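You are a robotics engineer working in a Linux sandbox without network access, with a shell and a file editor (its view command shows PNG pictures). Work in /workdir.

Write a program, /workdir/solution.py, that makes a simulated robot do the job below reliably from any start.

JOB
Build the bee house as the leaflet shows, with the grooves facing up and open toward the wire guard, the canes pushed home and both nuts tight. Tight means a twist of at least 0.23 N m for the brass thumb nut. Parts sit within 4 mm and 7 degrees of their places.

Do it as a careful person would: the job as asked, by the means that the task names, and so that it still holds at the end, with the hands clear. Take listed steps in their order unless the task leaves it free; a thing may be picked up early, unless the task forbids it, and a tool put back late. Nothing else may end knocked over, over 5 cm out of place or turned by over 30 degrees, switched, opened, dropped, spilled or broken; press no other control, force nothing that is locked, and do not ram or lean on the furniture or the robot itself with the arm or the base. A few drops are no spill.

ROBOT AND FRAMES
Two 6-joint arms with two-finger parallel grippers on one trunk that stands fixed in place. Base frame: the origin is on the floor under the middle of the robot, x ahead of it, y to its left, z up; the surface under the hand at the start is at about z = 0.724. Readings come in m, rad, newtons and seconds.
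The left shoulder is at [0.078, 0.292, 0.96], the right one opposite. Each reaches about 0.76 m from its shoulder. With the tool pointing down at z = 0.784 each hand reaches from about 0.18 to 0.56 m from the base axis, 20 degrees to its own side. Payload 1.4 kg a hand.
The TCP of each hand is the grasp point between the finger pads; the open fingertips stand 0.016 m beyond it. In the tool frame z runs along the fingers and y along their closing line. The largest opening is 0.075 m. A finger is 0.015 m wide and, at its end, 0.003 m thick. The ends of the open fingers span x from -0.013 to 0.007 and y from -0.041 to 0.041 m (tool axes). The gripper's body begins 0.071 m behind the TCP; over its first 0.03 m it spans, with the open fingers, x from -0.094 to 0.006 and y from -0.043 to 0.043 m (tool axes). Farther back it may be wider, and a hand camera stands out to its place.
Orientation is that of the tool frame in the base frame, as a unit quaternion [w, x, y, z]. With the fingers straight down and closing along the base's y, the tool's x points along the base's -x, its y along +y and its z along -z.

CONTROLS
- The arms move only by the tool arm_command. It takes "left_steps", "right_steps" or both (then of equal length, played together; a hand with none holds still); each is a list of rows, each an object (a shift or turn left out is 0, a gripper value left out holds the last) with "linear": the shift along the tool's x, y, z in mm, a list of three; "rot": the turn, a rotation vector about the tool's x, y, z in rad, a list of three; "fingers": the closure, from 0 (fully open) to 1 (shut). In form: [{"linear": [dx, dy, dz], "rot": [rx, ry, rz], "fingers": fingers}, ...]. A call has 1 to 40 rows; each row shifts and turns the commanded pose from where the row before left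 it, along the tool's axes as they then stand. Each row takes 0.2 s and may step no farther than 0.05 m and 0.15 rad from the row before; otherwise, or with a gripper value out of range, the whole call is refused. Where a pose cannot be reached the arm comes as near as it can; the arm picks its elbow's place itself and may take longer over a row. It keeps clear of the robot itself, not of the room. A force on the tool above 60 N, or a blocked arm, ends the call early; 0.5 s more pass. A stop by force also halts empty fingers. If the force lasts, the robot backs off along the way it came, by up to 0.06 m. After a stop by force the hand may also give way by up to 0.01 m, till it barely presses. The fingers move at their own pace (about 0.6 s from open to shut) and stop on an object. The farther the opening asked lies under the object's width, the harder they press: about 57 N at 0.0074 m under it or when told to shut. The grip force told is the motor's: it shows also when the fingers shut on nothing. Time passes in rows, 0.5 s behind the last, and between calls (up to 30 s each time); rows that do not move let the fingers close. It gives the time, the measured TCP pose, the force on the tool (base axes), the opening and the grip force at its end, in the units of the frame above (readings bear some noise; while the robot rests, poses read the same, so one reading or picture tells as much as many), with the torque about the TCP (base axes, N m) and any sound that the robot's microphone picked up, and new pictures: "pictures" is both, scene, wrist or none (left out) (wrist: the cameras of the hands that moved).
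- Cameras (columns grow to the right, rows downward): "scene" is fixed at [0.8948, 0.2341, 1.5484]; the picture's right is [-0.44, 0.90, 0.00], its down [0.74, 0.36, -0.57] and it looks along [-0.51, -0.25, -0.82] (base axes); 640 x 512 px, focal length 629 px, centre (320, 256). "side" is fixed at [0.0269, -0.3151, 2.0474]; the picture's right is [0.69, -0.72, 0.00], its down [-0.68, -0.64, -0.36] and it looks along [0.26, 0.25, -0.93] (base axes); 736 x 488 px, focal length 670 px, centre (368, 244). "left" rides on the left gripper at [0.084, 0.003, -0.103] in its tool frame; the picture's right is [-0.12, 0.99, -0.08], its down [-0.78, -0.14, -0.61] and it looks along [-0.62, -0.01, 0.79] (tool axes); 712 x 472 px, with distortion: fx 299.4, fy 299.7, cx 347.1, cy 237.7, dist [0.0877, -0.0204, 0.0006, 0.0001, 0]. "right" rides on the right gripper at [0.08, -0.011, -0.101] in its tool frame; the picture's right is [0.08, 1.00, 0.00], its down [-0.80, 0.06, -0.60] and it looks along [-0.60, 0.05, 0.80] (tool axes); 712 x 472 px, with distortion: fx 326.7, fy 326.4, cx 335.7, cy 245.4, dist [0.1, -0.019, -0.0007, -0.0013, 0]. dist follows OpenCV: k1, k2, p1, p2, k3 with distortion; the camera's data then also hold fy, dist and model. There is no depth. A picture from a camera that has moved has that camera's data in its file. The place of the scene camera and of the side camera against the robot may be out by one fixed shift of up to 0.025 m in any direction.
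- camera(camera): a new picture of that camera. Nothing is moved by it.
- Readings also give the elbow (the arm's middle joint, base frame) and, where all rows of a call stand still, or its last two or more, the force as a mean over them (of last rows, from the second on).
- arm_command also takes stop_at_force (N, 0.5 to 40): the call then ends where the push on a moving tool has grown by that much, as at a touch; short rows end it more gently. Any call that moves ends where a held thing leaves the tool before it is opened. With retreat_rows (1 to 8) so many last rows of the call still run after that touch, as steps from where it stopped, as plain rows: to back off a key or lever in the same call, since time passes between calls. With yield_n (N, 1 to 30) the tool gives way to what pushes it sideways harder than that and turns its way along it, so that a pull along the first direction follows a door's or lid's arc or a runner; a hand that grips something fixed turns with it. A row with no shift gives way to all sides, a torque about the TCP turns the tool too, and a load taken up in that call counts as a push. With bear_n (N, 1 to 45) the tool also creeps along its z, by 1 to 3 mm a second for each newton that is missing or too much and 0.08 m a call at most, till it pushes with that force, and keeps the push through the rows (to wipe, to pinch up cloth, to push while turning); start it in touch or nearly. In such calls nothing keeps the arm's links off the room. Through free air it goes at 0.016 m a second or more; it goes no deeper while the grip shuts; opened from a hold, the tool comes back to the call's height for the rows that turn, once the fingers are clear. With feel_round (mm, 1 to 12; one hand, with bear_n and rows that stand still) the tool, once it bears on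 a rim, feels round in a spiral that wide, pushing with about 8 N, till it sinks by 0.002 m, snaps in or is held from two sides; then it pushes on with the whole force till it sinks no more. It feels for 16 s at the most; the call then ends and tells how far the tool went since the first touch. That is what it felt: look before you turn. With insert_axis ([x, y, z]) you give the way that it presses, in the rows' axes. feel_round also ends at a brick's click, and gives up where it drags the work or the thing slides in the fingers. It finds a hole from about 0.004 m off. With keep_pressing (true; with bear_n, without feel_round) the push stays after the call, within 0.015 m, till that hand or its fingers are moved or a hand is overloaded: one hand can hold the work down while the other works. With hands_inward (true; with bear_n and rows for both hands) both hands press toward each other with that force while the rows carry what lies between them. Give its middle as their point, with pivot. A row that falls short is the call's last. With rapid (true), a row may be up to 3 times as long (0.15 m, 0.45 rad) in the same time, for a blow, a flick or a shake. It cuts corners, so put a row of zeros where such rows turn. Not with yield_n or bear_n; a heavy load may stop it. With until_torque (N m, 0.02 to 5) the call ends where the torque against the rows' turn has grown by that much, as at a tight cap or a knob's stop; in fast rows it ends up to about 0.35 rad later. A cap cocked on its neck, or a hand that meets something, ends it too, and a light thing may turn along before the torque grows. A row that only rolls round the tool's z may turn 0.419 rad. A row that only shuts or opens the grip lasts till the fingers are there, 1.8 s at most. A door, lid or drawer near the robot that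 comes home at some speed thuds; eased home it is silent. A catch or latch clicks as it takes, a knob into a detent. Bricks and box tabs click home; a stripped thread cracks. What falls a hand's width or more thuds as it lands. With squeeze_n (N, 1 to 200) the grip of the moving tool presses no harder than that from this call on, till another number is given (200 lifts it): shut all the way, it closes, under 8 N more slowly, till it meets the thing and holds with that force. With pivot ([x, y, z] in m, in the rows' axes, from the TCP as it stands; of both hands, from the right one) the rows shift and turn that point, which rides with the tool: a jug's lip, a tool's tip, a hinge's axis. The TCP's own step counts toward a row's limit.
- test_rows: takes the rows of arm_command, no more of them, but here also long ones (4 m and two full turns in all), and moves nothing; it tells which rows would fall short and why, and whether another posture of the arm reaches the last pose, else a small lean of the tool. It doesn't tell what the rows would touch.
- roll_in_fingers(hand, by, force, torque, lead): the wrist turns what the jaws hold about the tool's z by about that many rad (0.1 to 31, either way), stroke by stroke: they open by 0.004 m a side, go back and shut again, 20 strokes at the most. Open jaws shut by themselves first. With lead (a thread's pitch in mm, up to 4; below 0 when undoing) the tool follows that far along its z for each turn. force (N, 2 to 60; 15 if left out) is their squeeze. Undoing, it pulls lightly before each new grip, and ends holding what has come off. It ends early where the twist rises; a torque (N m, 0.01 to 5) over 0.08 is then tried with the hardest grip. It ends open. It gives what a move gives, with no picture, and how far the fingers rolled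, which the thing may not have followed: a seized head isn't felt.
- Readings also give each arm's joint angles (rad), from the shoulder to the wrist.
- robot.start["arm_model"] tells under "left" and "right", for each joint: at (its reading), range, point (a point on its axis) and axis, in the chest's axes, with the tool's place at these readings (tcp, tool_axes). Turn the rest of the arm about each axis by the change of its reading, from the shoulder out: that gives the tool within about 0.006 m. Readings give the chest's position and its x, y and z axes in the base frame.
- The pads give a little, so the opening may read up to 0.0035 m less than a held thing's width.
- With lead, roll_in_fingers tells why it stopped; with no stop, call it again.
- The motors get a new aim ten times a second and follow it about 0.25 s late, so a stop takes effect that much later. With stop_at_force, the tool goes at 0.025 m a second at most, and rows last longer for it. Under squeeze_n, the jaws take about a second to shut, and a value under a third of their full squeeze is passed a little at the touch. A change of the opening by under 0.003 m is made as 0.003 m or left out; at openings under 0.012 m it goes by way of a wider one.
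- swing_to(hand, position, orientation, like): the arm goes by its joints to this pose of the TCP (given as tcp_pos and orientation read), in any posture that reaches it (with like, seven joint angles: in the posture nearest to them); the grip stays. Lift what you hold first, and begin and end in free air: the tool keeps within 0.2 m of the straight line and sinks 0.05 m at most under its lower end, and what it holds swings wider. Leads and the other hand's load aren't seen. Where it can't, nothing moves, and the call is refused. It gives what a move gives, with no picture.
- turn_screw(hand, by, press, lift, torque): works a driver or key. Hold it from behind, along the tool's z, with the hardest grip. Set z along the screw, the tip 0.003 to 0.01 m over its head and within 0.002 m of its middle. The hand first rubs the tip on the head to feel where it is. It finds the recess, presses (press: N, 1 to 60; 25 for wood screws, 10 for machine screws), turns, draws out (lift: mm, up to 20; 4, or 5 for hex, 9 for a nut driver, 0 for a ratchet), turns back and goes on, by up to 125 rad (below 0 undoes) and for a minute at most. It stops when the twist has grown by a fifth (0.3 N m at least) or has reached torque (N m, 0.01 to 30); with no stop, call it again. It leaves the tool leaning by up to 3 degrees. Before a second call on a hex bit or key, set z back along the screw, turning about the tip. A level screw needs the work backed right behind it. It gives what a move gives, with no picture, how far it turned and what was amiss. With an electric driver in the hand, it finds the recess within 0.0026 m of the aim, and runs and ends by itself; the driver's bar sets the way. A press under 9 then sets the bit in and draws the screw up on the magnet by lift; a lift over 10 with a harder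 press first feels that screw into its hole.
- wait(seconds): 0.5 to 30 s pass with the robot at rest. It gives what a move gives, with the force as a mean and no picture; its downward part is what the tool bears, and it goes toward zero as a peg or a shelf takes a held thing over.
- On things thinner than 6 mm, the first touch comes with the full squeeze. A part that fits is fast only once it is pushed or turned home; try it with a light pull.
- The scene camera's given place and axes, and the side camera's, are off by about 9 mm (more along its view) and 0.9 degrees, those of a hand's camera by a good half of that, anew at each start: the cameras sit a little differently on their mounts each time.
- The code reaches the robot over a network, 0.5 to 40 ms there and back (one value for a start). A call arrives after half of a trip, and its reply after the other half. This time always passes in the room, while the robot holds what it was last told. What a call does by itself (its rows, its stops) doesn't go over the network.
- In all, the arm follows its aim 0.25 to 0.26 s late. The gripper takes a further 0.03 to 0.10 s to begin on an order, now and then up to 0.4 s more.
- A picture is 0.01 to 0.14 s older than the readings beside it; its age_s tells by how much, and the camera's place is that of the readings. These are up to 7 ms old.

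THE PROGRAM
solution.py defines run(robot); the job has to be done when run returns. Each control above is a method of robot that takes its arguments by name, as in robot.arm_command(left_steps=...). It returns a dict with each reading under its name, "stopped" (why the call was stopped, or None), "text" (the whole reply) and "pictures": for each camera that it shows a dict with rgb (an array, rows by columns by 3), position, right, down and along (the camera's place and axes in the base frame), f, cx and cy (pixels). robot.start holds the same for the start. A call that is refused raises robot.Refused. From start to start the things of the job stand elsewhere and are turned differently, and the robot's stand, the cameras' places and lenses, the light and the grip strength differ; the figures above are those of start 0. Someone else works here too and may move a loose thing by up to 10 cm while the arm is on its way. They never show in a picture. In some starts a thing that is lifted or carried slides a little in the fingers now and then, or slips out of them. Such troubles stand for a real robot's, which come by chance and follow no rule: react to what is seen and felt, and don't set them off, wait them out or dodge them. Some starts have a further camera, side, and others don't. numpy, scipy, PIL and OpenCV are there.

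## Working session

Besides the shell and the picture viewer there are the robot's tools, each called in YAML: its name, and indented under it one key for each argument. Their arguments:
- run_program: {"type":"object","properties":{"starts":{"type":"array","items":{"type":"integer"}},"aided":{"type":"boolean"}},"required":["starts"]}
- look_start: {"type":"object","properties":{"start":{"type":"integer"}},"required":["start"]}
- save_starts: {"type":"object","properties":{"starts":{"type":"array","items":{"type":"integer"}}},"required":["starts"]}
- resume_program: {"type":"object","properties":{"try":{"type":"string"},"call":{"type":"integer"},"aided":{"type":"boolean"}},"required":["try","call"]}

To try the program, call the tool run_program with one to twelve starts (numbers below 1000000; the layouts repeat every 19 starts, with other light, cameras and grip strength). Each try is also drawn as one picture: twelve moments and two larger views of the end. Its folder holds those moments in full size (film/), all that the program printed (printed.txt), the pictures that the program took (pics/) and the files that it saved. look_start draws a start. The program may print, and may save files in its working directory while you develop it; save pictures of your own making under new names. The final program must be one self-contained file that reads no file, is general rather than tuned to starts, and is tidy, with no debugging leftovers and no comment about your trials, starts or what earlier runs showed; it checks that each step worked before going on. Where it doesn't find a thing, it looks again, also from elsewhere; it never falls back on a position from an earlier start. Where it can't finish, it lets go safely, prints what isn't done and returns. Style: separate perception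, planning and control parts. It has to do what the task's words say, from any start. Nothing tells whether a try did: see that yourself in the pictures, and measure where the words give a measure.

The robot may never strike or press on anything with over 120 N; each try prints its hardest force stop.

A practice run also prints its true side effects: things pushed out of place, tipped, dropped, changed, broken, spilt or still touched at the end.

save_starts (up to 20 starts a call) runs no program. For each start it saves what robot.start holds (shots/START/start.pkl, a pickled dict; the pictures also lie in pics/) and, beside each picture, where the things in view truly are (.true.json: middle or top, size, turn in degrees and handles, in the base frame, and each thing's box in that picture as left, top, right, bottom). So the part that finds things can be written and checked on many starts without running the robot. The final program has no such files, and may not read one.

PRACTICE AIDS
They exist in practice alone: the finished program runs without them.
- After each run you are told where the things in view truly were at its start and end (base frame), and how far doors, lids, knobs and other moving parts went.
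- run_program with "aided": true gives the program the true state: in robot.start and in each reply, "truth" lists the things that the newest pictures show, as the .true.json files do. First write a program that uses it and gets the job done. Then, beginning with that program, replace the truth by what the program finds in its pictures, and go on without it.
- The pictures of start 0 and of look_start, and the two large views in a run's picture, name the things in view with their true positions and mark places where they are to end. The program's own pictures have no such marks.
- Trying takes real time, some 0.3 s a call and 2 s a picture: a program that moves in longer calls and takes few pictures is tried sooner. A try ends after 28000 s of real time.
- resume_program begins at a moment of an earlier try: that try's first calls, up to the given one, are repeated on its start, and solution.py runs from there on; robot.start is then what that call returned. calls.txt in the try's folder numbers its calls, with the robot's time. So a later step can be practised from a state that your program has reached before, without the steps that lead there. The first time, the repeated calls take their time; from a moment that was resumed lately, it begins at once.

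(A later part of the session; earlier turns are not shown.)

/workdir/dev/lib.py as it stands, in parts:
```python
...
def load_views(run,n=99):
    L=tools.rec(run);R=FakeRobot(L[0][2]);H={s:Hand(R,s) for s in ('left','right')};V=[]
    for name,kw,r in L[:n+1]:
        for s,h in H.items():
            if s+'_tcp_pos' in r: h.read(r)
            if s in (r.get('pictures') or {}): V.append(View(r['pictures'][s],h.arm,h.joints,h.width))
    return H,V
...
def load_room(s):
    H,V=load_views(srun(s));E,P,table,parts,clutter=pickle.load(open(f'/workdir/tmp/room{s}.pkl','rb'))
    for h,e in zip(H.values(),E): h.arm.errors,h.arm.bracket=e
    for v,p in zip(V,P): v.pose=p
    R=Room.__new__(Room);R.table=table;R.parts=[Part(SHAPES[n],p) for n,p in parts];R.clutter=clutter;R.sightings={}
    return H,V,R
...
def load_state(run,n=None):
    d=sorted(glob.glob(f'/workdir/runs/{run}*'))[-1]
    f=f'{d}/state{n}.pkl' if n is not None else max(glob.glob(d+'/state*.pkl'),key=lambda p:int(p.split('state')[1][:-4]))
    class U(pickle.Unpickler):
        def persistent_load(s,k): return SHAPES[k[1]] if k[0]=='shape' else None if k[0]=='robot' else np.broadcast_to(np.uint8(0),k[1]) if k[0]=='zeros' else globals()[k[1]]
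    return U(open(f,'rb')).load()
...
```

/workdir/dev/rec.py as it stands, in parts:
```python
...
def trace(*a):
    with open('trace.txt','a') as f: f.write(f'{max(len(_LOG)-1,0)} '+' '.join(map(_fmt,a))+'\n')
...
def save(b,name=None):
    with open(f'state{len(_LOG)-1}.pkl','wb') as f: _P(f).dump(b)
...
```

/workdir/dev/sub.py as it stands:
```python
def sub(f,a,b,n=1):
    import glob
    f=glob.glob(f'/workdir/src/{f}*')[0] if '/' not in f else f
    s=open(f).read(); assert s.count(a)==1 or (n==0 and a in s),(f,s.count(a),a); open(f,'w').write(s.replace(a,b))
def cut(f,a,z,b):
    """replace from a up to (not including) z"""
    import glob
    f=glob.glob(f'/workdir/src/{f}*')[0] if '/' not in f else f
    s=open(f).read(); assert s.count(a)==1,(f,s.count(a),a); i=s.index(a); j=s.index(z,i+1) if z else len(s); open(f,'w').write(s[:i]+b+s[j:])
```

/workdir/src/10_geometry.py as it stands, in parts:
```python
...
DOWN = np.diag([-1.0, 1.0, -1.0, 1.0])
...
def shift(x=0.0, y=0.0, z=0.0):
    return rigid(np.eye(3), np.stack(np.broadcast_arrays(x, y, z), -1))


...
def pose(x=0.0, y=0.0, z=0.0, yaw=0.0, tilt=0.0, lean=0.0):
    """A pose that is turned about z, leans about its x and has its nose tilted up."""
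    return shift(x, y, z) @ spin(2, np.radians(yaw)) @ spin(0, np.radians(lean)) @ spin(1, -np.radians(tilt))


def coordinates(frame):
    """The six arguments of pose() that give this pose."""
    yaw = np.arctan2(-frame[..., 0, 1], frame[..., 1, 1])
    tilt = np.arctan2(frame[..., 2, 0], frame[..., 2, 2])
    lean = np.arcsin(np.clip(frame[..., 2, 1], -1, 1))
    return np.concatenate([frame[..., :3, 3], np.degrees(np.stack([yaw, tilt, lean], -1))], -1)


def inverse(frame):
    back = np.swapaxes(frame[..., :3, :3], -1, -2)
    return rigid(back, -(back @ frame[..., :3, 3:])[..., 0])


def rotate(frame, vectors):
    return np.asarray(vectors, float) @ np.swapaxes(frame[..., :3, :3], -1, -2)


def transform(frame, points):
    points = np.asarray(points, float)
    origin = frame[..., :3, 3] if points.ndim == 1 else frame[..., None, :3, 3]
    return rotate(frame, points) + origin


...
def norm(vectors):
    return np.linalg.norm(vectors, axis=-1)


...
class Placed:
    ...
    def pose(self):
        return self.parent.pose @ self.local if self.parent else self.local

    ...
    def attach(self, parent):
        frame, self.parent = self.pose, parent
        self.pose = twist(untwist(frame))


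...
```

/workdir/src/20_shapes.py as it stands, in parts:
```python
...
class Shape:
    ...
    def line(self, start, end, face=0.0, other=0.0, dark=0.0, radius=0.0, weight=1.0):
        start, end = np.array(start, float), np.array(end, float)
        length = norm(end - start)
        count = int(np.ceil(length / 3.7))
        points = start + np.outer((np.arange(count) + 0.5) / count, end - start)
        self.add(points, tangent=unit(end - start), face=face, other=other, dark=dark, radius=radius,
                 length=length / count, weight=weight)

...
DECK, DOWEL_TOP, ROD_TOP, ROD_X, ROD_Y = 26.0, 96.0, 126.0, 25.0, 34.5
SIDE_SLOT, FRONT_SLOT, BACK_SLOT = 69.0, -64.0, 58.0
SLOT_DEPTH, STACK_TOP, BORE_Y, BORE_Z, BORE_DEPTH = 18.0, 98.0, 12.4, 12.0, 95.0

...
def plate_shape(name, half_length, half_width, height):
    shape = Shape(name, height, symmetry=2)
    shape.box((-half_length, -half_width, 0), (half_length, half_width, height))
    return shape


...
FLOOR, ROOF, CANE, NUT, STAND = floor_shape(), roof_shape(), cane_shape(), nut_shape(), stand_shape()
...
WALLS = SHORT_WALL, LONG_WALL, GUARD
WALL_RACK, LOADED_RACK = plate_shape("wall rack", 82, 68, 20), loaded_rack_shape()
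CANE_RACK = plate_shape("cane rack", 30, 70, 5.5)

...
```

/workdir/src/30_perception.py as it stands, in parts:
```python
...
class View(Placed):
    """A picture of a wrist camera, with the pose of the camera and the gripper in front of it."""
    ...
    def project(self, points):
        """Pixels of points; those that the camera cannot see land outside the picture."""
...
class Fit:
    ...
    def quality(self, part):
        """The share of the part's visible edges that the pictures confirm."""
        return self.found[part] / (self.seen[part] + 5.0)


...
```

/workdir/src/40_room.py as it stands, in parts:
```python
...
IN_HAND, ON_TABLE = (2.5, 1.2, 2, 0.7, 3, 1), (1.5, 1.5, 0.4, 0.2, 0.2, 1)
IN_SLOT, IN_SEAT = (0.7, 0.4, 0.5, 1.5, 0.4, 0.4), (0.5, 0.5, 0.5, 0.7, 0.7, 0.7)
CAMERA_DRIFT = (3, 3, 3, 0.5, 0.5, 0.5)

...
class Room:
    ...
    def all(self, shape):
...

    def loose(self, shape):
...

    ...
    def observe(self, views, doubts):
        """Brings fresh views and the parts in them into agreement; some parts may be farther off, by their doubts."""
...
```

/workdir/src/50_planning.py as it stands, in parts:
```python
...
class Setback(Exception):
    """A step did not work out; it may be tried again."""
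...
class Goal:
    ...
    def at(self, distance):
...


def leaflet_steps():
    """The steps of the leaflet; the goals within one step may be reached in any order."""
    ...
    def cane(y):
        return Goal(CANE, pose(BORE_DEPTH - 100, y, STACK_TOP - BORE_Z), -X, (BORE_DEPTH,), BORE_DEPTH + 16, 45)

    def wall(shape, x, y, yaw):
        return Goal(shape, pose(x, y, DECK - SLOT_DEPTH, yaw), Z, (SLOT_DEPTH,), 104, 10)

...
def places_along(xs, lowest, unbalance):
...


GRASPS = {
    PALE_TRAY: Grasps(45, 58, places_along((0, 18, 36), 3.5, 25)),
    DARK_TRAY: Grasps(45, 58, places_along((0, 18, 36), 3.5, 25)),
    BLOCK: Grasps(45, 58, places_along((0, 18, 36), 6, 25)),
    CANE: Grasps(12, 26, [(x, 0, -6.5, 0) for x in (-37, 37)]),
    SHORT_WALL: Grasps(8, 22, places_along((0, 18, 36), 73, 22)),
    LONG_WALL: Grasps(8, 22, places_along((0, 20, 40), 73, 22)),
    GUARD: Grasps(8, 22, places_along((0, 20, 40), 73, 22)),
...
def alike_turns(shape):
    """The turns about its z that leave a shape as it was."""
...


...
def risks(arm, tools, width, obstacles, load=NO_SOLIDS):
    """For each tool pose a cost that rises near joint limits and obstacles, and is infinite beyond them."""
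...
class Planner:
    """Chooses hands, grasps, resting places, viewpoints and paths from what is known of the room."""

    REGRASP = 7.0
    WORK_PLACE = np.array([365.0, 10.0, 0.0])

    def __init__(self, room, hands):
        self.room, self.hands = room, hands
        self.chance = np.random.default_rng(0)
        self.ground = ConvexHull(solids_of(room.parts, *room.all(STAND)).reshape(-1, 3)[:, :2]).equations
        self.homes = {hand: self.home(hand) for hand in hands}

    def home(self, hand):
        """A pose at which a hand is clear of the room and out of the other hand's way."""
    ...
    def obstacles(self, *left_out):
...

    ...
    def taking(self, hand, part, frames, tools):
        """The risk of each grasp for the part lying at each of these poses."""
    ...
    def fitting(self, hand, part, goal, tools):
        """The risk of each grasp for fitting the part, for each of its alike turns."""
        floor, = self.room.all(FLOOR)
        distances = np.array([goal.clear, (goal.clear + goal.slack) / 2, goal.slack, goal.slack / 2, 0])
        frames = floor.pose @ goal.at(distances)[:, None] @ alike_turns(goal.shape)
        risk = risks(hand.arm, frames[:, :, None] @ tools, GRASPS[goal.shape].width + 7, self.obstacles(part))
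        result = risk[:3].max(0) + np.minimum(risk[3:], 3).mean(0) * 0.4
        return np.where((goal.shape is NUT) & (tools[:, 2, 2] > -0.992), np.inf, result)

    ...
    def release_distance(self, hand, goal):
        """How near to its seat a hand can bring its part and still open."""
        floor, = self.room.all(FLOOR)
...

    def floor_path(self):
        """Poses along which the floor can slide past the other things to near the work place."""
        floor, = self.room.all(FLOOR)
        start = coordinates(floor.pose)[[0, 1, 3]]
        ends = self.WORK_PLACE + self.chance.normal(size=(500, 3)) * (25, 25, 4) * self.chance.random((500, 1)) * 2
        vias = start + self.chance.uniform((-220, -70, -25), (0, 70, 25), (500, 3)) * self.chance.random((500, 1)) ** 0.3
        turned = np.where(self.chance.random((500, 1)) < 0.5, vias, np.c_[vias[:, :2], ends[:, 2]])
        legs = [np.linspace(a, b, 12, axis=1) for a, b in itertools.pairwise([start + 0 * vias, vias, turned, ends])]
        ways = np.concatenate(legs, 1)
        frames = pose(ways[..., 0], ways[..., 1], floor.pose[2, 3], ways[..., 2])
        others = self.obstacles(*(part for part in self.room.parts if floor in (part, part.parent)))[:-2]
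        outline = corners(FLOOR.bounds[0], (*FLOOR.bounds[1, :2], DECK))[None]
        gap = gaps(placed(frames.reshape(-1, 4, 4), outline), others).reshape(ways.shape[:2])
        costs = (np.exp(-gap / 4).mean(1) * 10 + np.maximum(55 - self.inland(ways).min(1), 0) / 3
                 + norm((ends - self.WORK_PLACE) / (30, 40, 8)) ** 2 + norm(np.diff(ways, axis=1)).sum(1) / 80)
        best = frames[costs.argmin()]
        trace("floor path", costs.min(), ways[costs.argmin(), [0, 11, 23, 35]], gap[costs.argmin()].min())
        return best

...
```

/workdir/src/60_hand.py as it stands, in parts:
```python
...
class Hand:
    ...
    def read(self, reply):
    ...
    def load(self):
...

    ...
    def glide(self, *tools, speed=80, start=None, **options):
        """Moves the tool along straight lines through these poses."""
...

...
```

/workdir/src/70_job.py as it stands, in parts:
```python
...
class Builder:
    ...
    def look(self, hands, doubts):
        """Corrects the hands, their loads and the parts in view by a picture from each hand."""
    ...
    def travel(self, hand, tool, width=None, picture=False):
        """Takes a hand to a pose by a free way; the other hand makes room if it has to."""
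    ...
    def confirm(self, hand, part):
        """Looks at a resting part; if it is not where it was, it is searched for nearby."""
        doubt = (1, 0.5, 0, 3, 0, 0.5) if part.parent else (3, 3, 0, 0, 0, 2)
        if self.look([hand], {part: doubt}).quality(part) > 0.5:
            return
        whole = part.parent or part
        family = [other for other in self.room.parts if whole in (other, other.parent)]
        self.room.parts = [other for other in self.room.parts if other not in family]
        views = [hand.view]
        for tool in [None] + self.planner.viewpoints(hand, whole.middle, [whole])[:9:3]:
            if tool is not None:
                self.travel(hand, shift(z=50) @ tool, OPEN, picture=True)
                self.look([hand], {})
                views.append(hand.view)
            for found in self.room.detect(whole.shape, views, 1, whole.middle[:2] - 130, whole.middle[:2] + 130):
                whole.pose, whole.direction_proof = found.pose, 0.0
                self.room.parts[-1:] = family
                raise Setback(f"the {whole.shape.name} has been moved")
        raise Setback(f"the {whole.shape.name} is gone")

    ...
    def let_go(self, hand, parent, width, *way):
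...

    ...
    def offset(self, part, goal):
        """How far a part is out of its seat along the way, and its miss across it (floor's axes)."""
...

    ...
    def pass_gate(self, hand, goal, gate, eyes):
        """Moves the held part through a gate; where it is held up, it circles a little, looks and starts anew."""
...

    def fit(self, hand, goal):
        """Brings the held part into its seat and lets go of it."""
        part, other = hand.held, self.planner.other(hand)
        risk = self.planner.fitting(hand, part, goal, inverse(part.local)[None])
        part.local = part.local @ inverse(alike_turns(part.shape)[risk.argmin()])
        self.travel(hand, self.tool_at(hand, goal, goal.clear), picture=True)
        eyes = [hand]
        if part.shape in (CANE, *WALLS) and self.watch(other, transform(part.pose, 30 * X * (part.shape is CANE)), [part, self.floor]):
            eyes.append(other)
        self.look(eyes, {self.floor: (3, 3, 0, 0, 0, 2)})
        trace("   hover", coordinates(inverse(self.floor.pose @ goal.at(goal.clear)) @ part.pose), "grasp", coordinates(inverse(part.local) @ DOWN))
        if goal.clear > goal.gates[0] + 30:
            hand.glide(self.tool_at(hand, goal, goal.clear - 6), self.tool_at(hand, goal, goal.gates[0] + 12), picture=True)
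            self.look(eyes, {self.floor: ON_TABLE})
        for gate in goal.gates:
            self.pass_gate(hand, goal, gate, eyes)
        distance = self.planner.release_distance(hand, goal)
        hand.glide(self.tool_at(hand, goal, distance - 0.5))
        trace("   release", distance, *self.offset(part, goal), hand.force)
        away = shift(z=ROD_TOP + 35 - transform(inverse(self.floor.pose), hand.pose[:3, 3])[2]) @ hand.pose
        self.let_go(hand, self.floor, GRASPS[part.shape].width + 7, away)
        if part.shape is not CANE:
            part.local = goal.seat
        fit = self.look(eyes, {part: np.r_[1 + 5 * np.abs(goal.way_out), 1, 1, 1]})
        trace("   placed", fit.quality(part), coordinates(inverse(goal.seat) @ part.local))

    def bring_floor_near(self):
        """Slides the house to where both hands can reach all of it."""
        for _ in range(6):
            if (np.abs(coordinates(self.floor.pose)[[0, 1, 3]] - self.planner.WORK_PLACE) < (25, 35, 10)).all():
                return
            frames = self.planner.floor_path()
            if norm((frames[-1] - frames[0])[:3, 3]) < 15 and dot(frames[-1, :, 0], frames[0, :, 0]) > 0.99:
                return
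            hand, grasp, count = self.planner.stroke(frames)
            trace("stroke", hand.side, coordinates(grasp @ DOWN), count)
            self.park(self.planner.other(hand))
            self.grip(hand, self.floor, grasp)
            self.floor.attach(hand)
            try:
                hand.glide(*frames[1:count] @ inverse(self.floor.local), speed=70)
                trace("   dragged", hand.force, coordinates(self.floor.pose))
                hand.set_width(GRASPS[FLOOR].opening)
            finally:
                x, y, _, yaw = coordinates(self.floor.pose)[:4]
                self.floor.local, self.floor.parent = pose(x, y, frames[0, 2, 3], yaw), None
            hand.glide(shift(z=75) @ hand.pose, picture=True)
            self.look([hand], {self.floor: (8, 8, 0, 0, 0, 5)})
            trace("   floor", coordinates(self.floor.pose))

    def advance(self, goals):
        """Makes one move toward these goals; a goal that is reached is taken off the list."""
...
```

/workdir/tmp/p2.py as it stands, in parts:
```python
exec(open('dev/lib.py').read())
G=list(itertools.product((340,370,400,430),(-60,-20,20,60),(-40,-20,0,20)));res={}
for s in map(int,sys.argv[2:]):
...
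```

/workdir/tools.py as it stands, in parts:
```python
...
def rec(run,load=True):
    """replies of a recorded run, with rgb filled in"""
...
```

```bash
cd /workdir; export OMP_NUM_THREADS=1 OPENBLAS_NUM_THREADS=1; python3 - <<'E'
exec(open('dev/sub.py').read())
sub('20','18.0, 98.0, 12.4, 12.0, 95.0','18.0, 98.0, 12.4, 12.0, 94.0')
sub('50','(SLOT_DEPTH,), 104, 10)','(SLOT_DEPTH,), 104, 12)')
sub('50','BORE_DEPTH + 16, 45)','BORE_DEPTH + 16, 55)')
sub('50','''for x in (-37, 37)]),''','''for x in (-37, 37)] + [(x, 0, -6.5, 1) for x in (-22, 22)]),''')
sub('50','places_along((0, 18, 36), 73, 22)','places_along((0, 18, 36), 78, 22)')
sub('50','places_along((0, 20, 40), 73, 22)','places_along((0, 20, 40), 79, 22)',0)
sub('50','''        distances = np.array([goal.clear, (goal.clear + goal.slack) / 2, goal.slack, goal.slack / 2, 0])''','''        distances = np.array([goal.clear, (goal.clear + goal.slack) / 2, goal.slack, goal.slack / 2, 0])
        distances[2:] += 12 * (goal.shape in WALLS)''')
E
sed -i 's/(340,370,400,430),(-60,-20,20,60),(-40,-20,0,20)/(340,365,390,415),(-80,-40,0,40),(-15,0,15)/' tmp/p2.py
cat > tmp/p3.py <<'E'
import pickle,numpy as np,sys
res={}
for f in sys.argv[1:]:
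    G,r=pickle.load(open(f,'rb'))
    for k,v in r.items(): res.setdefault(k,[]).extend(v)
for k,v in res.items():
    A=np.array([a for s,a in v]);print(k,'best per goal',[(s,round(float(a.min()))) for s,a in v if a.min()>5])
    M=(A-A.min(1,keepdims=True)).max(0).reshape(4,4,3)
    for i in range(4): print('  x',G[i*12][0],' | '.join(' '.join(f'{x:2.0f}' for x in row) for row in M[i]))
E
(./py tmp/p2.py tmp/o0.pkl 1 6 8 & ./py tmp/p2.py tmp/o1.pkl 12 9 2; wait); python3 tmp/p3.py tmp/o0.pkl tmp/o1.pkl
```

```text
cane best per goal []
  x 340 29 29 29 | 29 29 29 | 29 29 29 | 29 29 29
  x 365 29 29 29 | 29 29 29 | 29 29 29 | 29 29 29
  x 390  9 26  9 |  9 26  7 |  9 26 25 |  9 26 26
  x 415  9  7 10 |  9  7  7 |  9  9  7 |  9  9  7
short wall best per goal []
  x 340  0  0  0 |  0  0  0 |  0  0  0 |  2  1  0
  x 365  0  0  0 |  0  0  0 |  1  0  0 |  2  1  0
  x 390  0  0  0 |  0  0  0 |  1  0  0 |  3  1  0
  x 415  0  0  0 |  1  0  0 |  1  1  0 |  4  1  1
long wall best per goal []
  x 340  0  0  0 |  0  0  0 |  0  0  0 |  0  0  0
  x 365  0  0  0 |  0  0  0 |  0  0  0 |  0  0  1
  x 390  0  0  0 |  0  0  1 |  0  0  1 |  0  1  2
  x 415  0  0  1 |  0  0  1 |  0  1  2 |  1  1  3
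wire guard best per goal []
  x 340  0  0  0 |  0  0  0 |  0  0  0 |  0  0  0
  x 365  0  0  0 |  0  0  0 |  0  0  0 |  0  0  0
  x 390  0  0  0 |  0  0  0 |  0  0  0 |  0  0  0
  x 415  0  0  0 |  0  0  0 |  0  0  0 |  0  0  0
roof best per goal [(1, 6), (8, 30)]
  x 340 24 24  8 | 24  7  3 |  5  3  2 |  3  2  2
  x 365  1  1  1 |  1  1  1 |  1  1  1 |  1  1  1
  x 390  1  1  2 |  0  0  1 |  0  0  0 |  0  0  0
  x 415  1  1  2 |  0  1  1 |  0  0  0 |  0  0  0
nut best per goal []
  x 340  0  0  0 |  0  0  0 |  0  0  0 |  0  0  0
  x 365  0  0  0 |  1  1  0 |  0  0  1 |  0  0  1
  x 390  1  0  0 |  1  1  1 |  1  0  1 |  1  1  1
  x 415  1  1  0 |  2  2  1 |  1  1  1 |  2  2  3
```

```bash
cd /workdir; export OMP_NUM_THREADS=1 OPENBLAS_NUM_THREADS=1; sed -i 's/(340,365,390,415),(-80,-40,0,40)/(415,430,445,460),(-100,-60,-20,20)/' tmp/p2.py; sed -i 's/A=np.array(\[a for s,a in v\]);/A=np.array([a for s,a in v]);print(np.round(A.min(1),1)[:12]);/' tmp/p3.py
(./py tmp/p2.py tmp/o0.pkl 1 6 8 & ./py tmp/p2.py tmp/o1.pkl 12 9 2; wait); python3 tmp/p3.py tmp/o0.pkl tmp/o1.pkl
```

```text
[2.9 3.4 5.3 3.4 1.9 2.  2.  1.7 1.9 2.1 7.7 2.1]
cane best per goal [(1, 5), (8, 8), (12, 10), (12, 8)]
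  x 415  8  3 28 |  8  4  2 |  8  5  2 |  8  8  2
  x 430  8  3 28 |  8  5  3 |  8  8  2 |  8  8  2
  x 445  8  4 28 |  8  6  4 |  8  8  2 |  8  8  2
  x 460  8  5 28 |  8  8  6 |  8  8  2 |  8  8  2
[1.3 1.3 1.2 1.5 1.5 1.4 1.3 1.3 1.3 1.5 1.4 1.3]
short wall best per goal []
  x 415  0  0  0 |  0  0  0 |  1  0  0 |  2  1  0
  x 430  0  0  0 |  0  0  0 |  1  0  0 |  3  1  1
  x 445  0  0  0 |  1  0  0 |  1  1  0 |  3  1  1
  x 460  0  0  0 |  1  0  0 |  2  1  0 |  4  1  1
[0.9 1.  0.9 1.  0.9 1. ]
long wall best per goal []
  x 415  0  0  1 |  0  0  1 |  0  0  1 |  0  1  2
  x 430  0  0  2 |  0  0  2 |  0  1  2 |  1  1  4
  x 445  0  1  4 |  0  1  4 |  0  1  5 |  1  2 29
  x 460  0  1  9 |  0  1 29 |  1  2 29 |  1  2 29
[0.6 0.9 0.6 0.7 0.6 0.7]
wire guard best per goal []
  x 415  0  0  0 |  0  0  0 |  0  0  0 |  0  0  0
  x 430  0  0  0 |  0  0  0 |  0  0  0 |  0  0  0
  x 445  0  0  0 |  0  0  0 |  0  0  0 |  0  0  0
  x 460  0  0  0 |  0  0  0 |  0  0  0 |  0  0  0
[ 5.6  0.1 30.   1.1  0.4  0.5]
roof best per goal [(1, 6), (8, 30)]
  x 415  1  2  3 |  1  1  1 |  0  0  0 |  0  0  0
  x 430  1  2  5 |  1  1  2 |  0  0  0 |  0  0  0
  x 445  2  3  7 |  1  1  2 |  0  1  1 |  0  0  0
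  x 460  2  4  7 |  1  1  3 |  1  1  1 |  0  0  0
[0.3 0.2 0.3 0.2 0.4 0.2 0.4 0.2 0.3 0.2 0.3 0.2]
nut best per goal []
  x 415  1  0  0 |  1  1  0 |  2  2  2 |  1  1  2
  x 430  1  1  0 |  2  2  1 |  4  4  1 |  2  2  3
  x 445  1  1  0 |  3  3  1 | 30  5  2 |  2  5 30
  x 460  2  3  1 | 30  5  3 | 30 30  5 | 30  6 30
```

```bash
cd /workdir; export OMP_NUM_THREADS=1 OPENBLAS_NUM_THREADS=1; cat > tmp/p4.py <<'E'
exec(open('dev/lib.py').read())
def f(a): return ' '.join(f'{x:4.1f}' if x<99 else '   -' for x in a)
for s in map(int,sys.argv[1:]):
    H,V,R=load_room(s);P=Planner(R,list(H.values()));floor=R.all(FLOOR)[0];S=leaflet_steps();g=GRASPS[CANE]
    for goals in S[:4]:
        for goal in goals:
            for part in R.loose(goal.shape)[:1]: part.pose=floor.pose@goal.seat;part.attach(floor)
    for part in R.loose(CANE):
        t=np.array([P.taking(h,part,part.pose,g.tools) for h in P.hands]).min(0).reshape(4,2,8)
        print(s,coordinates(part.pose)[[0,1,3]].round(),'end',f(np.minimum(t[0,0],t[1,1])[2:]),' mid',f(np.minimum(t[2,0],t[3,1])[2:]))
R.parts=[p for p in R.parts if floor in(p,p.parent)]
for x,y,yaw in itertools.product((410,430,450),(-130,-30),(-10,0,10)):
    floor.pose=pose(x,y,R.table,yaw)
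    t=np.array([P.fitting(P.hands[0],part,goal,g.tools).min(0) for goal in S[4]]).max(0).reshape(4,2,8)
    print(x,y,yaw,'end',f(t[0,0,2:]),' mid',f(t[2,0,2:]))
E
./py tmp/p4.py 8 12 4
```

```text
8 [598. 219. 169.] end    -  5.1  2.1  1.2  1.0  1.0  mid    -    -    -    -    -    -
8 [592. 188. 169.] end    -  4.4  1.8  1.0  0.8    -  mid    -    -    -    -    -    -
8 [610. 282. 169.] end    -  5.9  2.2  1.3  1.0  1.0  mid    -    -    -    -    -    -
8 [612. 250. 169.] end    -  9.5  7.0  7.6    -    -  mid    -    -    -    -    -    -
12 [564. 313. 176.] end  1.3  0.3  0.2  0.2  0.2  0.6  mid    -  3.1  1.2  0.6  0.4  0.4
12 [595. 342. 176.] end    -  8.8  9.1    -    -    -  mid    -    -    -    -    -    -
12 [596. 374. 176.] end    -  8.3  8.0  9.4  9.5  9.5  mid    -    -    -    -    -    -
12 [592. 407. 176.] end    -  6.1  3.4  2.6  2.7  3.5  mid    -    -    -    -    -    -
4 [602. 205. 167.] end    -  1.3  0.4  0.3  0.3  0.2  mid    -    -  2.0  1.3  1.1  1.3
4 [628. 230. 167.] end    -    -  3.9  3.4  3.9  5.7  mid    -    -    -    -    -    -
4 [611. 136. 166.] end    -    -  9.8    -    -    -  mid    -    -    -    -    -    -
4 [614. 167. 167.] end    -    -  4.2  3.8  4.6  6.8  mid    -    -    -    -    -    -
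410 -130 -10 end    -  4.5  1.5    -    -    -  mid    -    -  1.9    -    -    -
410 -130 0 end    -    -  4.1    -    -    -  mid    -    -    -    -    -    -
410 -130 10 end    -    -    -    -    -    -  mid    -    -    -    -    -    -
410 -30 -10 end  1.3  1.2  0.8    -    -    -  mid  1.7  1.3  1.2    -    -    -
410 -30 0 end  1.4  1.3  0.8    -    -    -  mid  1.8  1.3  1.3    -    -    -
410 -30 10 end  1.6  1.4  0.9    -    -    -  mid  2.1  1.4  1.3    -    -    -
430 -130 -10 end    -    -  1.9    -    -    -  mid    -    -  2.6    -    -    -
430 -130 0 end    -    -    -    -    -    -  mid    -    -    -    -    -    -
430 -130 10 end    -    -    -    -    -    -  mid    -    -    -    -    -    -
430 -30 -10 end  1.4  1.3  0.8    -    -    -  mid  1.9  1.3  1.2    -    -    -
430 -30 0 end  1.6  1.3  0.8    -    -    -  mid  2.2  1.4  1.3    -    -    -
430 -30 10 end  2.0  1.5  0.9    -    -    -  mid  2.9  1.6  1.4    -    -    -
450 -130 -10 end    -    -  2.6    -    -    -  mid    -    -  4.6  9.6    -    -
450 -130 0 end    -    -    -    -    -    -  mid    -    -    -  4.7    -    -
450 -130 10 end    -    -    -    -    -    -  mid    -    -    -    -    -    -
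450 -30 -10 end  1.6  1.3  0.8    -    -    -  mid  2.3  1.4  1.3  9.5    -    -
450 -30 0 end  2.0  1.4  0.9    -    -    -  mid  3.2  1.5  1.3  1.4    -    -
450 -30 10 end  3.4  1.7  1.0    -    -    -  mid    -  2.0  1.5  9.5    -    -
```

```bash
cd /workdir; export OMP_NUM_THREADS=1 OPENBLAS_NUM_THREADS=1; python3 - <<'E'
exec(open('dev/sub.py').read())
sub('50','''    WORK_PLACE = np.array([365.0, 10.0, 0.0])
''','''    WORK_PLACE = np.array([418.0, -25.0, 0.0])
    WORK_SPREAD = np.array([[14.0, 0, 0], [0, 60, 6], [0, 0, 7]])
''')
sub('50','''        ends = self.WORK_PLACE + self.chance.normal(size=(500, 3)) * (25, 25, 4) * self.chance.random((500, 1)) * 2
''','''        misses = self.chance.normal(size=(500, 3)) * self.chance.random((500, 1)) * 1.5
        ends = self.WORK_PLACE + misses @ self.WORK_SPREAD
''')
sub('50','norm((ends - self.WORK_PLACE) / (30, 40, 8)) ** 2','norm(misses) ** 2')
sub('50','''    def floor_path(self):''','''    def push(self, part, goal):
        """A hand that can push a part home, and the pose of its shut fingers in the part's frame."""
        low, high = part.shape.bounds
        if part.shape is CANE:
            lean, yaw, tilt = np.array(list(itertools.product((15, 25), (-90, 90), (0, 20, 40)))).T
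            tools, costs = pose(low[0] - 4.5, 0, -4, tilt=lean) @ pose(yaw=yaw, tilt=tilt), lean / 10
        else:
            x, yaw, tilt = np.array(list(itertools.product((0, -38, 38), range(0, 360, 30), (0, 15, 30)))).T
            tools, costs = pose(x, 0, high[2] + tilt / 15, yaw, tilt), np.abs(x) / 15 + tilt / 20
        tools = tools @ DOWN @ shift(z=-16)
        frames = self.room.all(FLOOR)[0].pose @ goal.at(np.array([0, goal.slack + 10]))[:, None]
        risk = np.array([risks(hand.arm, frames @ tools, 0, self.obstacles(part)).max(0) for hand in self.hands])
        side, number = np.unravel_index((risk + costs).argmin(), risk.shape)
        if risk[side, number] == np.inf:
            raise Setback(f"the {part.shape.name} cannot be pushed home")
        return self.hands[side], tools[number]

    def floor_path(self):''')
sub('70','''            if (np.abs(coordinates(self.floor.pose)[[0, 1, 3]] - self.planner.WORK_PLACE) < (25, 35, 10)).all():''',
'''            miss = coordinates(self.floor.pose)[[0, 1, 3]] - self.planner.WORK_PLACE
            if norm(miss @ np.linalg.inv(self.planner.WORK_SPREAD)) < 1.4:''')
cut('70','    def fit(self','    def bring_floor_near','''    def enter_bore(self, hand, goal):
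        """Feeds a cane into its bore, swaying and a little high, because a tip that is held up slides down."""
        gate, depths = goal.gates[0], np.arange(-2, 14.1, 0.5)
        for attempt in range(10):
            search = 0.6 * attempt ** 0.6 * np.exp(2.4j * attempt)
            sway = (np.outer(np.interp(depths, (5, 14), (1, 0)) * (search.real + 2.5 * np.sin(depths * np.pi)), Y)
                    + np.outer(np.interp(depths, (4, 10), (1, 0)) * (search.imag + 2.5), Z))
            hand.glide(self.tool_at(hand, goal, gate + 3, sway[0]))
            hand.glide(*(self.tool_at(hand, goal, gate - depth, aside) for depth, aside in zip(depths, sway)),
                       speed=14, picture=True)
            self.look([hand], {self.floor: NUDGED})
            trace("   sway", attempt, self.offset(hand.held, goal)[0] - gate, self.offset(hand.held, goal)[1])
            if self.offset(hand.held, goal)[0] < gate - 8:
                return
            hand.glide(shift(*rotate(self.floor.pose, 10 * goal.way_out)) @ hand.pose,
                       self.tool_at(hand, goal, goal.clear), picture=True)
            self.look([hand], {self.floor: NUDGED})
        raise Setback("the cane does not go in")

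    def push_home(self, part, goal):
        """Pushes a part into its seat with the shut fingers; tells how far from it they were held up."""
        hand, tool = self.planner.push(part, goal)

        def tool_at(distance):
            return self.floor.pose @ goal.at(distance) @ tool

        self.travel(hand, tool_at(self.offset(part, goal)[0] + 16), 0, picture=True)
        self.look([hand], {self.floor: NUDGED})
        hand.glide(tool_at(-7), speed=45, picture=True)
        part.local = goal.seat
        self.look([hand], {self.floor: NUDGED})
        lag = transform(hand.pose, 16 * Z) - transform(tool_at(0), 16 * Z)
        hand.glide(tool_at(22))
        trace("   pushed", rotate(inverse(self.floor.pose), lag))
        return lag @ rotate(self.floor.pose, goal.way_out)

    def fit(self, hand, goal):
        """Brings the held part into its seat and lets go of it."""
        part, other = hand.held, self.planner.other(hand)
        risk = self.planner.fitting(hand, part, goal, inverse(part.local)[None])
        part.local = part.local @ inverse(alike_turns(part.shape)[risk.argmin()])
        self.travel(hand, self.tool_at(hand, goal, goal.clear), picture=True)
        eyes = [hand]
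        self.look(eyes, {self.floor: NUDGED})
        trace("   hover", coordinates(inverse(self.floor.pose @ goal.at(goal.clear)) @ part.pose), "grasp", coordinates(inverse(part.local) @ DOWN))
        if goal.clear > goal.gates[0] + 30:
            hand.glide(self.tool_at(hand, goal, goal.clear - 6), self.tool_at(hand, goal, goal.gates[0] + 12), picture=True)
            self.look(eyes, {self.floor: ON_TABLE})
        if part.shape is CANE:
            self.enter_bore(hand, goal)
        else:
            for gate in goal.gates:
                self.pass_gate(hand, goal, gate, eyes)
        distance = self.planner.release_distance(hand, goal) + (4 if part.shape is CANE else -0.5)
        hand.glide(self.tool_at(hand, goal, distance))
        trace("   release", distance, *self.offset(part, goal), hand.force)
        away = shift(z=ROD_TOP + 35 - transform(inverse(self.floor.pose), hand.pose[:3, 3])[2]) @ hand.pose
        self.let_go(hand, self.floor, GRASPS[part.shape].width + 7, away)
        part.local = goal.at(distance * (part.shape is CANE))
        fit = self.look(eyes, {part: np.r_[1 + 5 * np.abs(goal.way_out), 1, 1, 1]})
        trace("   placed", fit.quality(part), coordinates(inverse(goal.seat) @ part.local))
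        if self.offset(part, goal)[0] > 2:
            self.push_home(part, goal)

''')
sub('40','''CAMERA_DRIFT = (3, 3, 3, 0.5, 0.5, 0.5)''','''NUDGED, CAMERA_DRIFT = (3, 3, 0, 0, 0, 2), (3, 3, 3, 0.5, 0.5, 0.5)''')
sub('70','if part.parent else (3, 3, 0, 0, 0, 2)','if part.parent else NUDGED')
E
cat > dev/e6.py <<'E'
def main(robot):
    b=load('/workdir/runs/025_start1/state35.pkl',robot)
    del b.planner.WORK_PLACE
    b.steps=leaflet_steps();b.steps[4]=b.steps[4][:2]
    for goals in b.steps[4:8]:
        for k in range(6):
            if not goals: break
            save(b)
            b.advance(goals)
    save(b)
E
./mk e6
```

```text
1908 solution.py
```

resume_program:
  try: "025_start1"
  call: 173

```text
start 1: the program ran to its end; ended at 537 s after 17 calls; force stops 0; side effects: bee cane holder is still touched; picture: runs/027_start1/film.png
truly, at the start (base frame, m): bee house floor middle [0.513, -0.057, 0.777], turned -103.0 degrees; pale nest tray middle [0.431, 0.32, 0.722], turned -122.0 degrees; pale nest tray middle [0.394, 0.234, 0.722], turned 86.0 degrees; pale nest tray middle [0.297, -0.239, 0.722], turned 82.0 degrees; dark nest tray middle [0.291, -0.161, 0.722], turned 73.0 degrees; dark nest tray middle [0.265, -0.349, 0.722], turned 132.0 degrees; dark nest tray middle [0.367, 0.158, 0.722], turned 89.0 degrees; cane block middle [0.329, 0.079, 0.726], turned -79.0 degrees; cane block middle [0.337, -0.04, 0.726], turned -131.0 degrees; bamboo cane middle [0.634, 0.36, 0.726], turned -104.0 degrees; bamboo cane middle [0.629, 0.33, 0.726], turned -104.0 degrees; bamboo cane middle [0.618, 0.298, 0.726], turned -104.0 degrees; bamboo cane middle [0.611, 0.267, 0.726], turned -104.0 degrees; short wall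 middle [0.498, -0.172, 0.765], turned -14.0 degrees; long wall middle [0.491, -0.199, 0.765], turned -14.0 degrees; short wall middle [0.484, -0.226, 0.765], turned -14.0 degrees
truly, at the end (base frame, m): bee house floor middle [0.428, -0.026, 0.777], turned -91.0 degrees; pale nest tray middle [0.432, 0.007, 0.748], turned -91.0 degrees; pale nest tray middle [0.431, 0.007, 0.764], turned -91.0 degrees; pale nest tray middle [0.431, 0.007, 0.78], turned -91.0 degrees; dark nest tray middle [0.431, -0.061, 0.748], turned -91.0 degrees; dark nest tray middle [0.431, -0.061, 0.78], turned -89.0 degrees; dark nest tray middle [0.431, -0.061, 0.764], turned -91.0 degrees; cane block middle [0.432, 0.008, 0.8], turned -90.0 degrees; cane block middle [0.432, -0.061, 0.8], turned -89.0 degrees; bamboo cane middle [0.629, 0.33, 0.726], turned -104.0 degrees; bamboo cane middle [0.426, -0.073, 0.799], turned -90.0 degrees; short wall middle [0.498, -0.172, 0.765], turned -14.0 degrees; long wall middle [0.491, -0.199, 0.765], turned -14.0 degrees; short wall middle [0.484, -0.226, 0.765], turned -14.0 degrees; wire guard middle [0.477, -0.253, 0.765], turned -14.0 degrees; short wall middle [0.471, -0.28, 0.765], turned -14.0 degrees
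CRASH
real 68 in calls 65 calls 18
```

```bash
cd /workdir; ./tr | cut -c1-120
```

```text
0 PLAN cane left 3.82 [614.6 305.4 166.5] [40.1 180.0 20.0]
1     look l [1.5 -0.43 -0.63] *cane:0.77/86 roof:0.82/291 cane:0.83/72
2    at grip [-1.4 1.0 -1.1]
3    width 10.30
5     look l [2.0 2.9 0.34] *cane:0.70/48 *flor:0.86/198 wird:0.69/128 roof:0.84/186 wack:0.80/86
5    hover [2.2 3.2 -0.34 0.40 0.07 0.06] grasp [-40.0 -0.02 12.1 0.15 19.4 0.38]
7     look l [0.48 1.5 0.19] *cane:0.63/42 *flor:0.87/230 wird:0.71/138 cack:0.73/74 wack:0.80/93
7    sway 0 -11.58 [0.00 -1.6 -0.28]
8    release 28.00 28.66 [0.00 0.08 -0.58] [-0.20 0.30 0.70]
10     look l [0.39 1.5 -0.57] *cane:0.74/45 flor:0.90/278 wird:0.75/175 cack:0.87/130 cack:0.78/102
10    placed 0.74 [-29.6 -0.23 0.30 0.10 0.24 -0.56]
12     look r [0.77 -0.24 1.9] *flor:0.85/263 cack:0.83/121 cack:0.83/110 cane:0.49/44 roof:0.74/81
13     look r [-0.86 1.6 1.6] *flor:0.80/290 cack:0.85/123 cack:0.84/51 roof:0.77/102 daay:0.42/14
14    pushed [3.6 -0.18 -1.3]
14 PLAN cane left 5.46 [625.1 337.6 166.8] [40.1 180.0 20.0]
15     look l [2.2 2.9 0.21] *cane:0.77/85 roof:0.80/200
16    at grip [0.40 -1.1 -0.10]
17    width 18.50
17 Traceback (most recent call last):
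  File "solution.py", line 1677, in pick
    self.grip(hand, part, grasp)
    ~~~~~~~~~^^^^^^^^^^^^^^^^^^^
  File "solution.py", line 1674, in grip
    raise Setback(f"the grasp of the {part.shape.name} failed")
<run_path>.Setback: the grasp of the cane failed
```

```bash
cd /workdir; ./ov 027 0.9 o0015_l:400:400:1100:944 o0013_r:400:300:1100:844; python3 - <<'E'
import cv2,tools
a=cv2.imread('tmp/a.png');f=cv2.imread('runs/027_start1/film.png')[600:,640:]
import numpy as np
f=cv2.resize(f,None,fx=a.shape[0]/f.shape[0],fy=a.shape[0]/f.shape[0])[:,100:700]
cv2.imwrite('tmp/a.png',np.hstack([a,f]))
E
```

```text
(no output)
```

View /workdir/tmp/a.png

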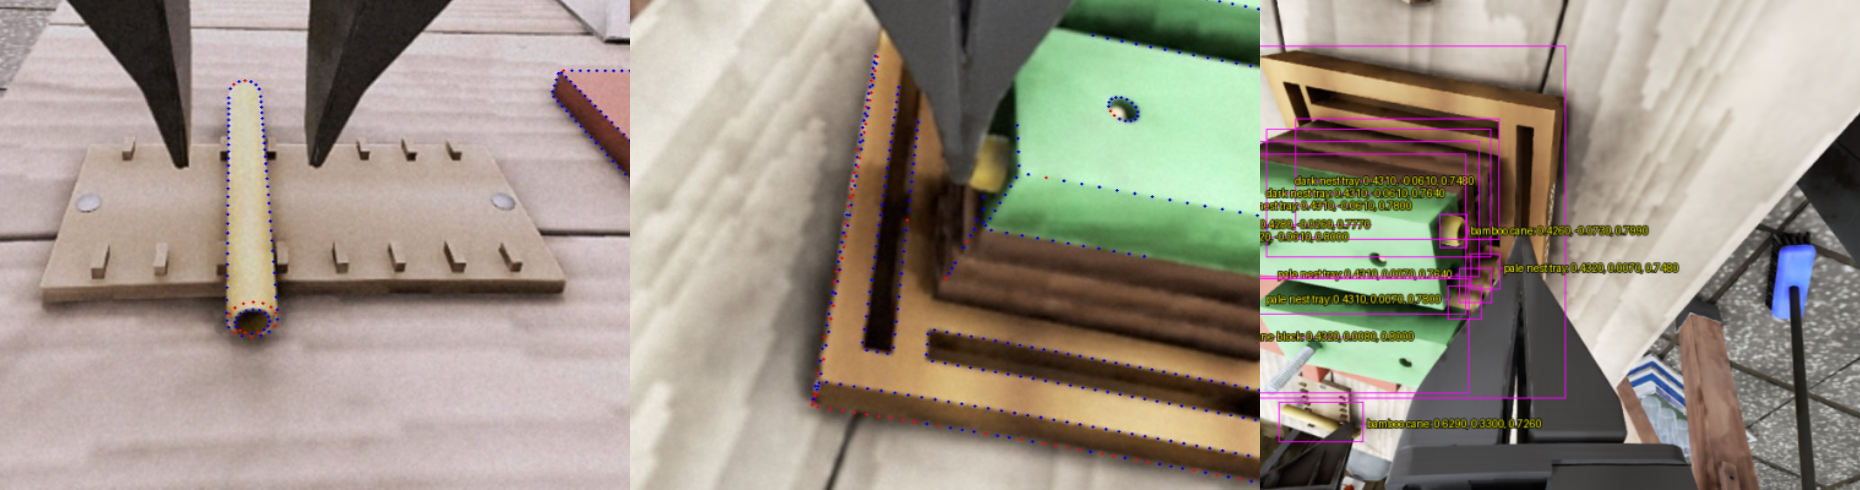

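```bash
cd /workdir; export OMP_NUM_THREADS=1 OPENBLAS_NUM_THREADS=1; cat >> dev/lib.py <<'E'
def view_at(run,n,b):
    d=os.path.basename(sorted(glob.glob(f'/workdir/runs/{run}*'))[-1]);L=tools.rec(d,False);P=L[n][2]['pictures'];side=[k for k in P if k in('left','right')][0];p=P[side];p['rgb']=cv2.imread(p['file'])[...,::-1].copy()
    h=b.hands[side=='right'];h.read([r for _,_,r in L[:n+1] if side+'_tcp_pos' in r][-1])
    return View(p,h.arm,h.joints,h.width)
def rectify(v,frame,xs,ys,res=0.2):
    g=np.mgrid[xs[1]:xs[0]:-res,ys[1]:ys[0]:-res];P=transform(frame,np.dstack([*g,0*g[0]]).reshape(-1,3)).reshape(*g.shape[1:],3)
    im=cv2.remap(v.rgb[...,::-1].copy(),v.project(P).astype(np.float32),None,cv2.INTER_CUBIC)
    for x in range(int(np.ceil(xs[0]/10))*10,xs[1],10): r=int((xs[1]-x)/res);cv2.line(im,(0,r),(8,r),(0,0,255));cv2.putText(im,str(x),(10,r+4),0,.4,(0,0,255));im[r,::6]=(0,0,255)
    for y in range(int(np.ceil(ys[0]/10))*10,ys[1],10): r=int((ys[1]-y)/res);cv2.putText(im,str(y),(r-8,14),0,.4,(0,0,255));im[::6,min(r,im.shape[1]-1)]=(0,0,255)
    return im
E
cat > tmp/q2.py <<'E'
exec(open('dev/lib.py').read())
b=load_state('027',14);v=view_at('027',15,b);c=b.room.loose(CANE)[0];b.room.observe([v],{c:NUDGED})
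r=b.room.all(CANE_RACK)[0];print(coordinates(r.pose),coordinates(c.pose),b.room.table)
F=pose(*r.pose[:3,3],coordinates(c.pose)[3]+180);print(transform(inverse(F),v.eye),transform(inverse(F),c.middle))
cv2.imwrite('tmp/a.png',rectify(v,F@shift(z=5),(-45,55),(-85,85),.16))
E
./py tmp/q2.py
```

```text
[618.   321.1  717.24 166.57   0.     0.  ] [626.23 337.78 729.09 166.49   0.12   0.  ] 717.2445606426849
[-141.27   25.61  134.42] [ 4.11 18.14 11.85]
```

View /workdir/tmp/a.png

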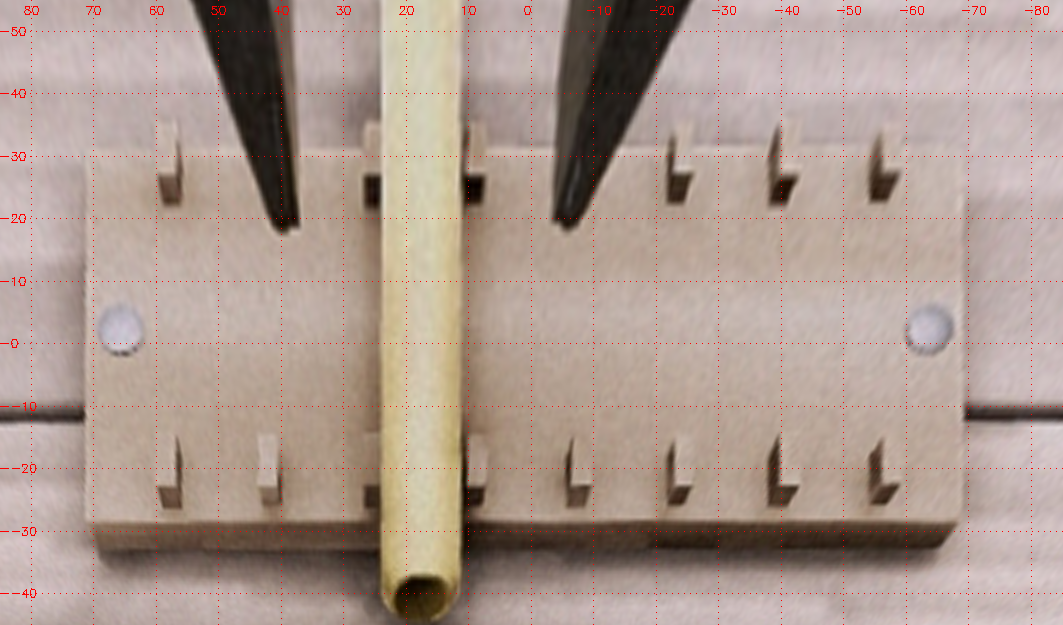

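```bash
cd /workdir; export OMP_NUM_THREADS=1 OPENBLAS_NUM_THREADS=1; python3 - <<'E'
exec(open('dev/sub.py').read())
sub('50','''[(x, 0, -6.5, 0) for x in (-37, 37)] + [(x, 0, -6.5, 1) for x in (-22, 22)]''','''[(x, 0, -5.5, 3 * (abs(x) < 20)) for x in (-42, -10, 10, 42)]''')
sub('50','BORE_DEPTH + 16, 55)','BORE_DEPTH + 16, 62)')
sub('20','plate_shape("cane rack", 30, 70, 5.5)','plate_shape("cane rack", 30, 70, 1)')
sub('70','''        doubt = (1, 0.5, 0, 3, 0, 0.5) if part.parent else NUDGED
''','''        doubt = (1, 0.5, 0, 3, 0, 0.5) if part.parent else (15, 2, 0, 0, 0, 1) if part.shape is CANE else NUDGED
''')
E
./mk e6
```

```text
1908 solution.py
```

resume_program:
  try: "025_start1"
  call: 173

```text
start 1: the program ran to its end; ended at 802 s after 135 calls; force stops 0; side effects: bee roof is still touched; picture: runs/028_start1/film.png
truly, at the start (base frame, m): bee house floor middle [0.513, -0.057, 0.777], turned -103.0 degrees; pale nest tray middle [0.431, 0.32, 0.722], turned -122.0 degrees; pale nest tray middle [0.394, 0.234, 0.722], turned 86.0 degrees; pale nest tray middle [0.297, -0.239, 0.722], turned 82.0 degrees; dark nest tray middle [0.291, -0.161, 0.722], turned 73.0 degrees; dark nest tray middle [0.265, -0.349, 0.722], turned 132.0 degrees; dark nest tray middle [0.367, 0.158, 0.722], turned 89.0 degrees; cane block middle [0.329, 0.079, 0.726], turned -79.0 degrees; cane block middle [0.337, -0.04, 0.726], turned -131.0 degrees; bamboo cane middle [0.634, 0.36, 0.726], turned -104.0 degrees; bamboo cane middle [0.629, 0.33, 0.726], turned -104.0 degrees; bamboo cane middle [0.618, 0.298, 0.726], turned -104.0 degrees; bamboo cane middle [0.611, 0.267, 0.726], turned -104.0 degrees; short wall middle [0.498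, -0.172, 0.765], turned -14.0 degrees; long wall middle [0.491, -0.199, 0.765], turned -14.0 degrees; short wall middle [0.484, -0.226, 0.765], turned -14.0 degrees
truly, at the end (base frame, m): bee house floor middle [0.428, -0.026, 0.777], turned -91.0 degrees; pale nest tray middle [0.432, 0.008, 0.748], turned -91.0 degrees; pale nest tray middle [0.431, 0.008, 0.764], turned -91.0 degrees; pale nest tray middle [0.431, 0.008, 0.78], turned -91.0 degrees; dark nest tray middle [0.43, -0.06, 0.748], turned -91.0 degrees; dark nest tray middle [0.431, -0.061, 0.78], turned -90.0 degrees; dark nest tray middle [0.43, -0.061, 0.764], turned -91.0 degrees; cane block middle [0.432, 0.009, 0.8], turned -90.0 degrees; cane block middle [0.431, -0.061, 0.8], turned -90.0 degrees; bamboo cane middle [0.426, 0.021, 0.799], turned -90.0 degrees; bamboo cane middle [0.425, -0.073, 0.799], turned -89.0 degrees; bamboo cane middle [0.425, -0.048, 0.799], turned -90.0 degrees; bamboo cane middle [0.426, -0.004, 0.799], turned -91.0 degrees; short wall middle [0.43, -0.095, 0.771], turned -1.0 degrees; long wall middle [0.489, -0.027, 0.771], turned 89.0 degrees; short wall middle [0.432, 0.043, 0.771], turned -1.0 degrees
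CRASH
real 616 in calls 598 calls 136
```

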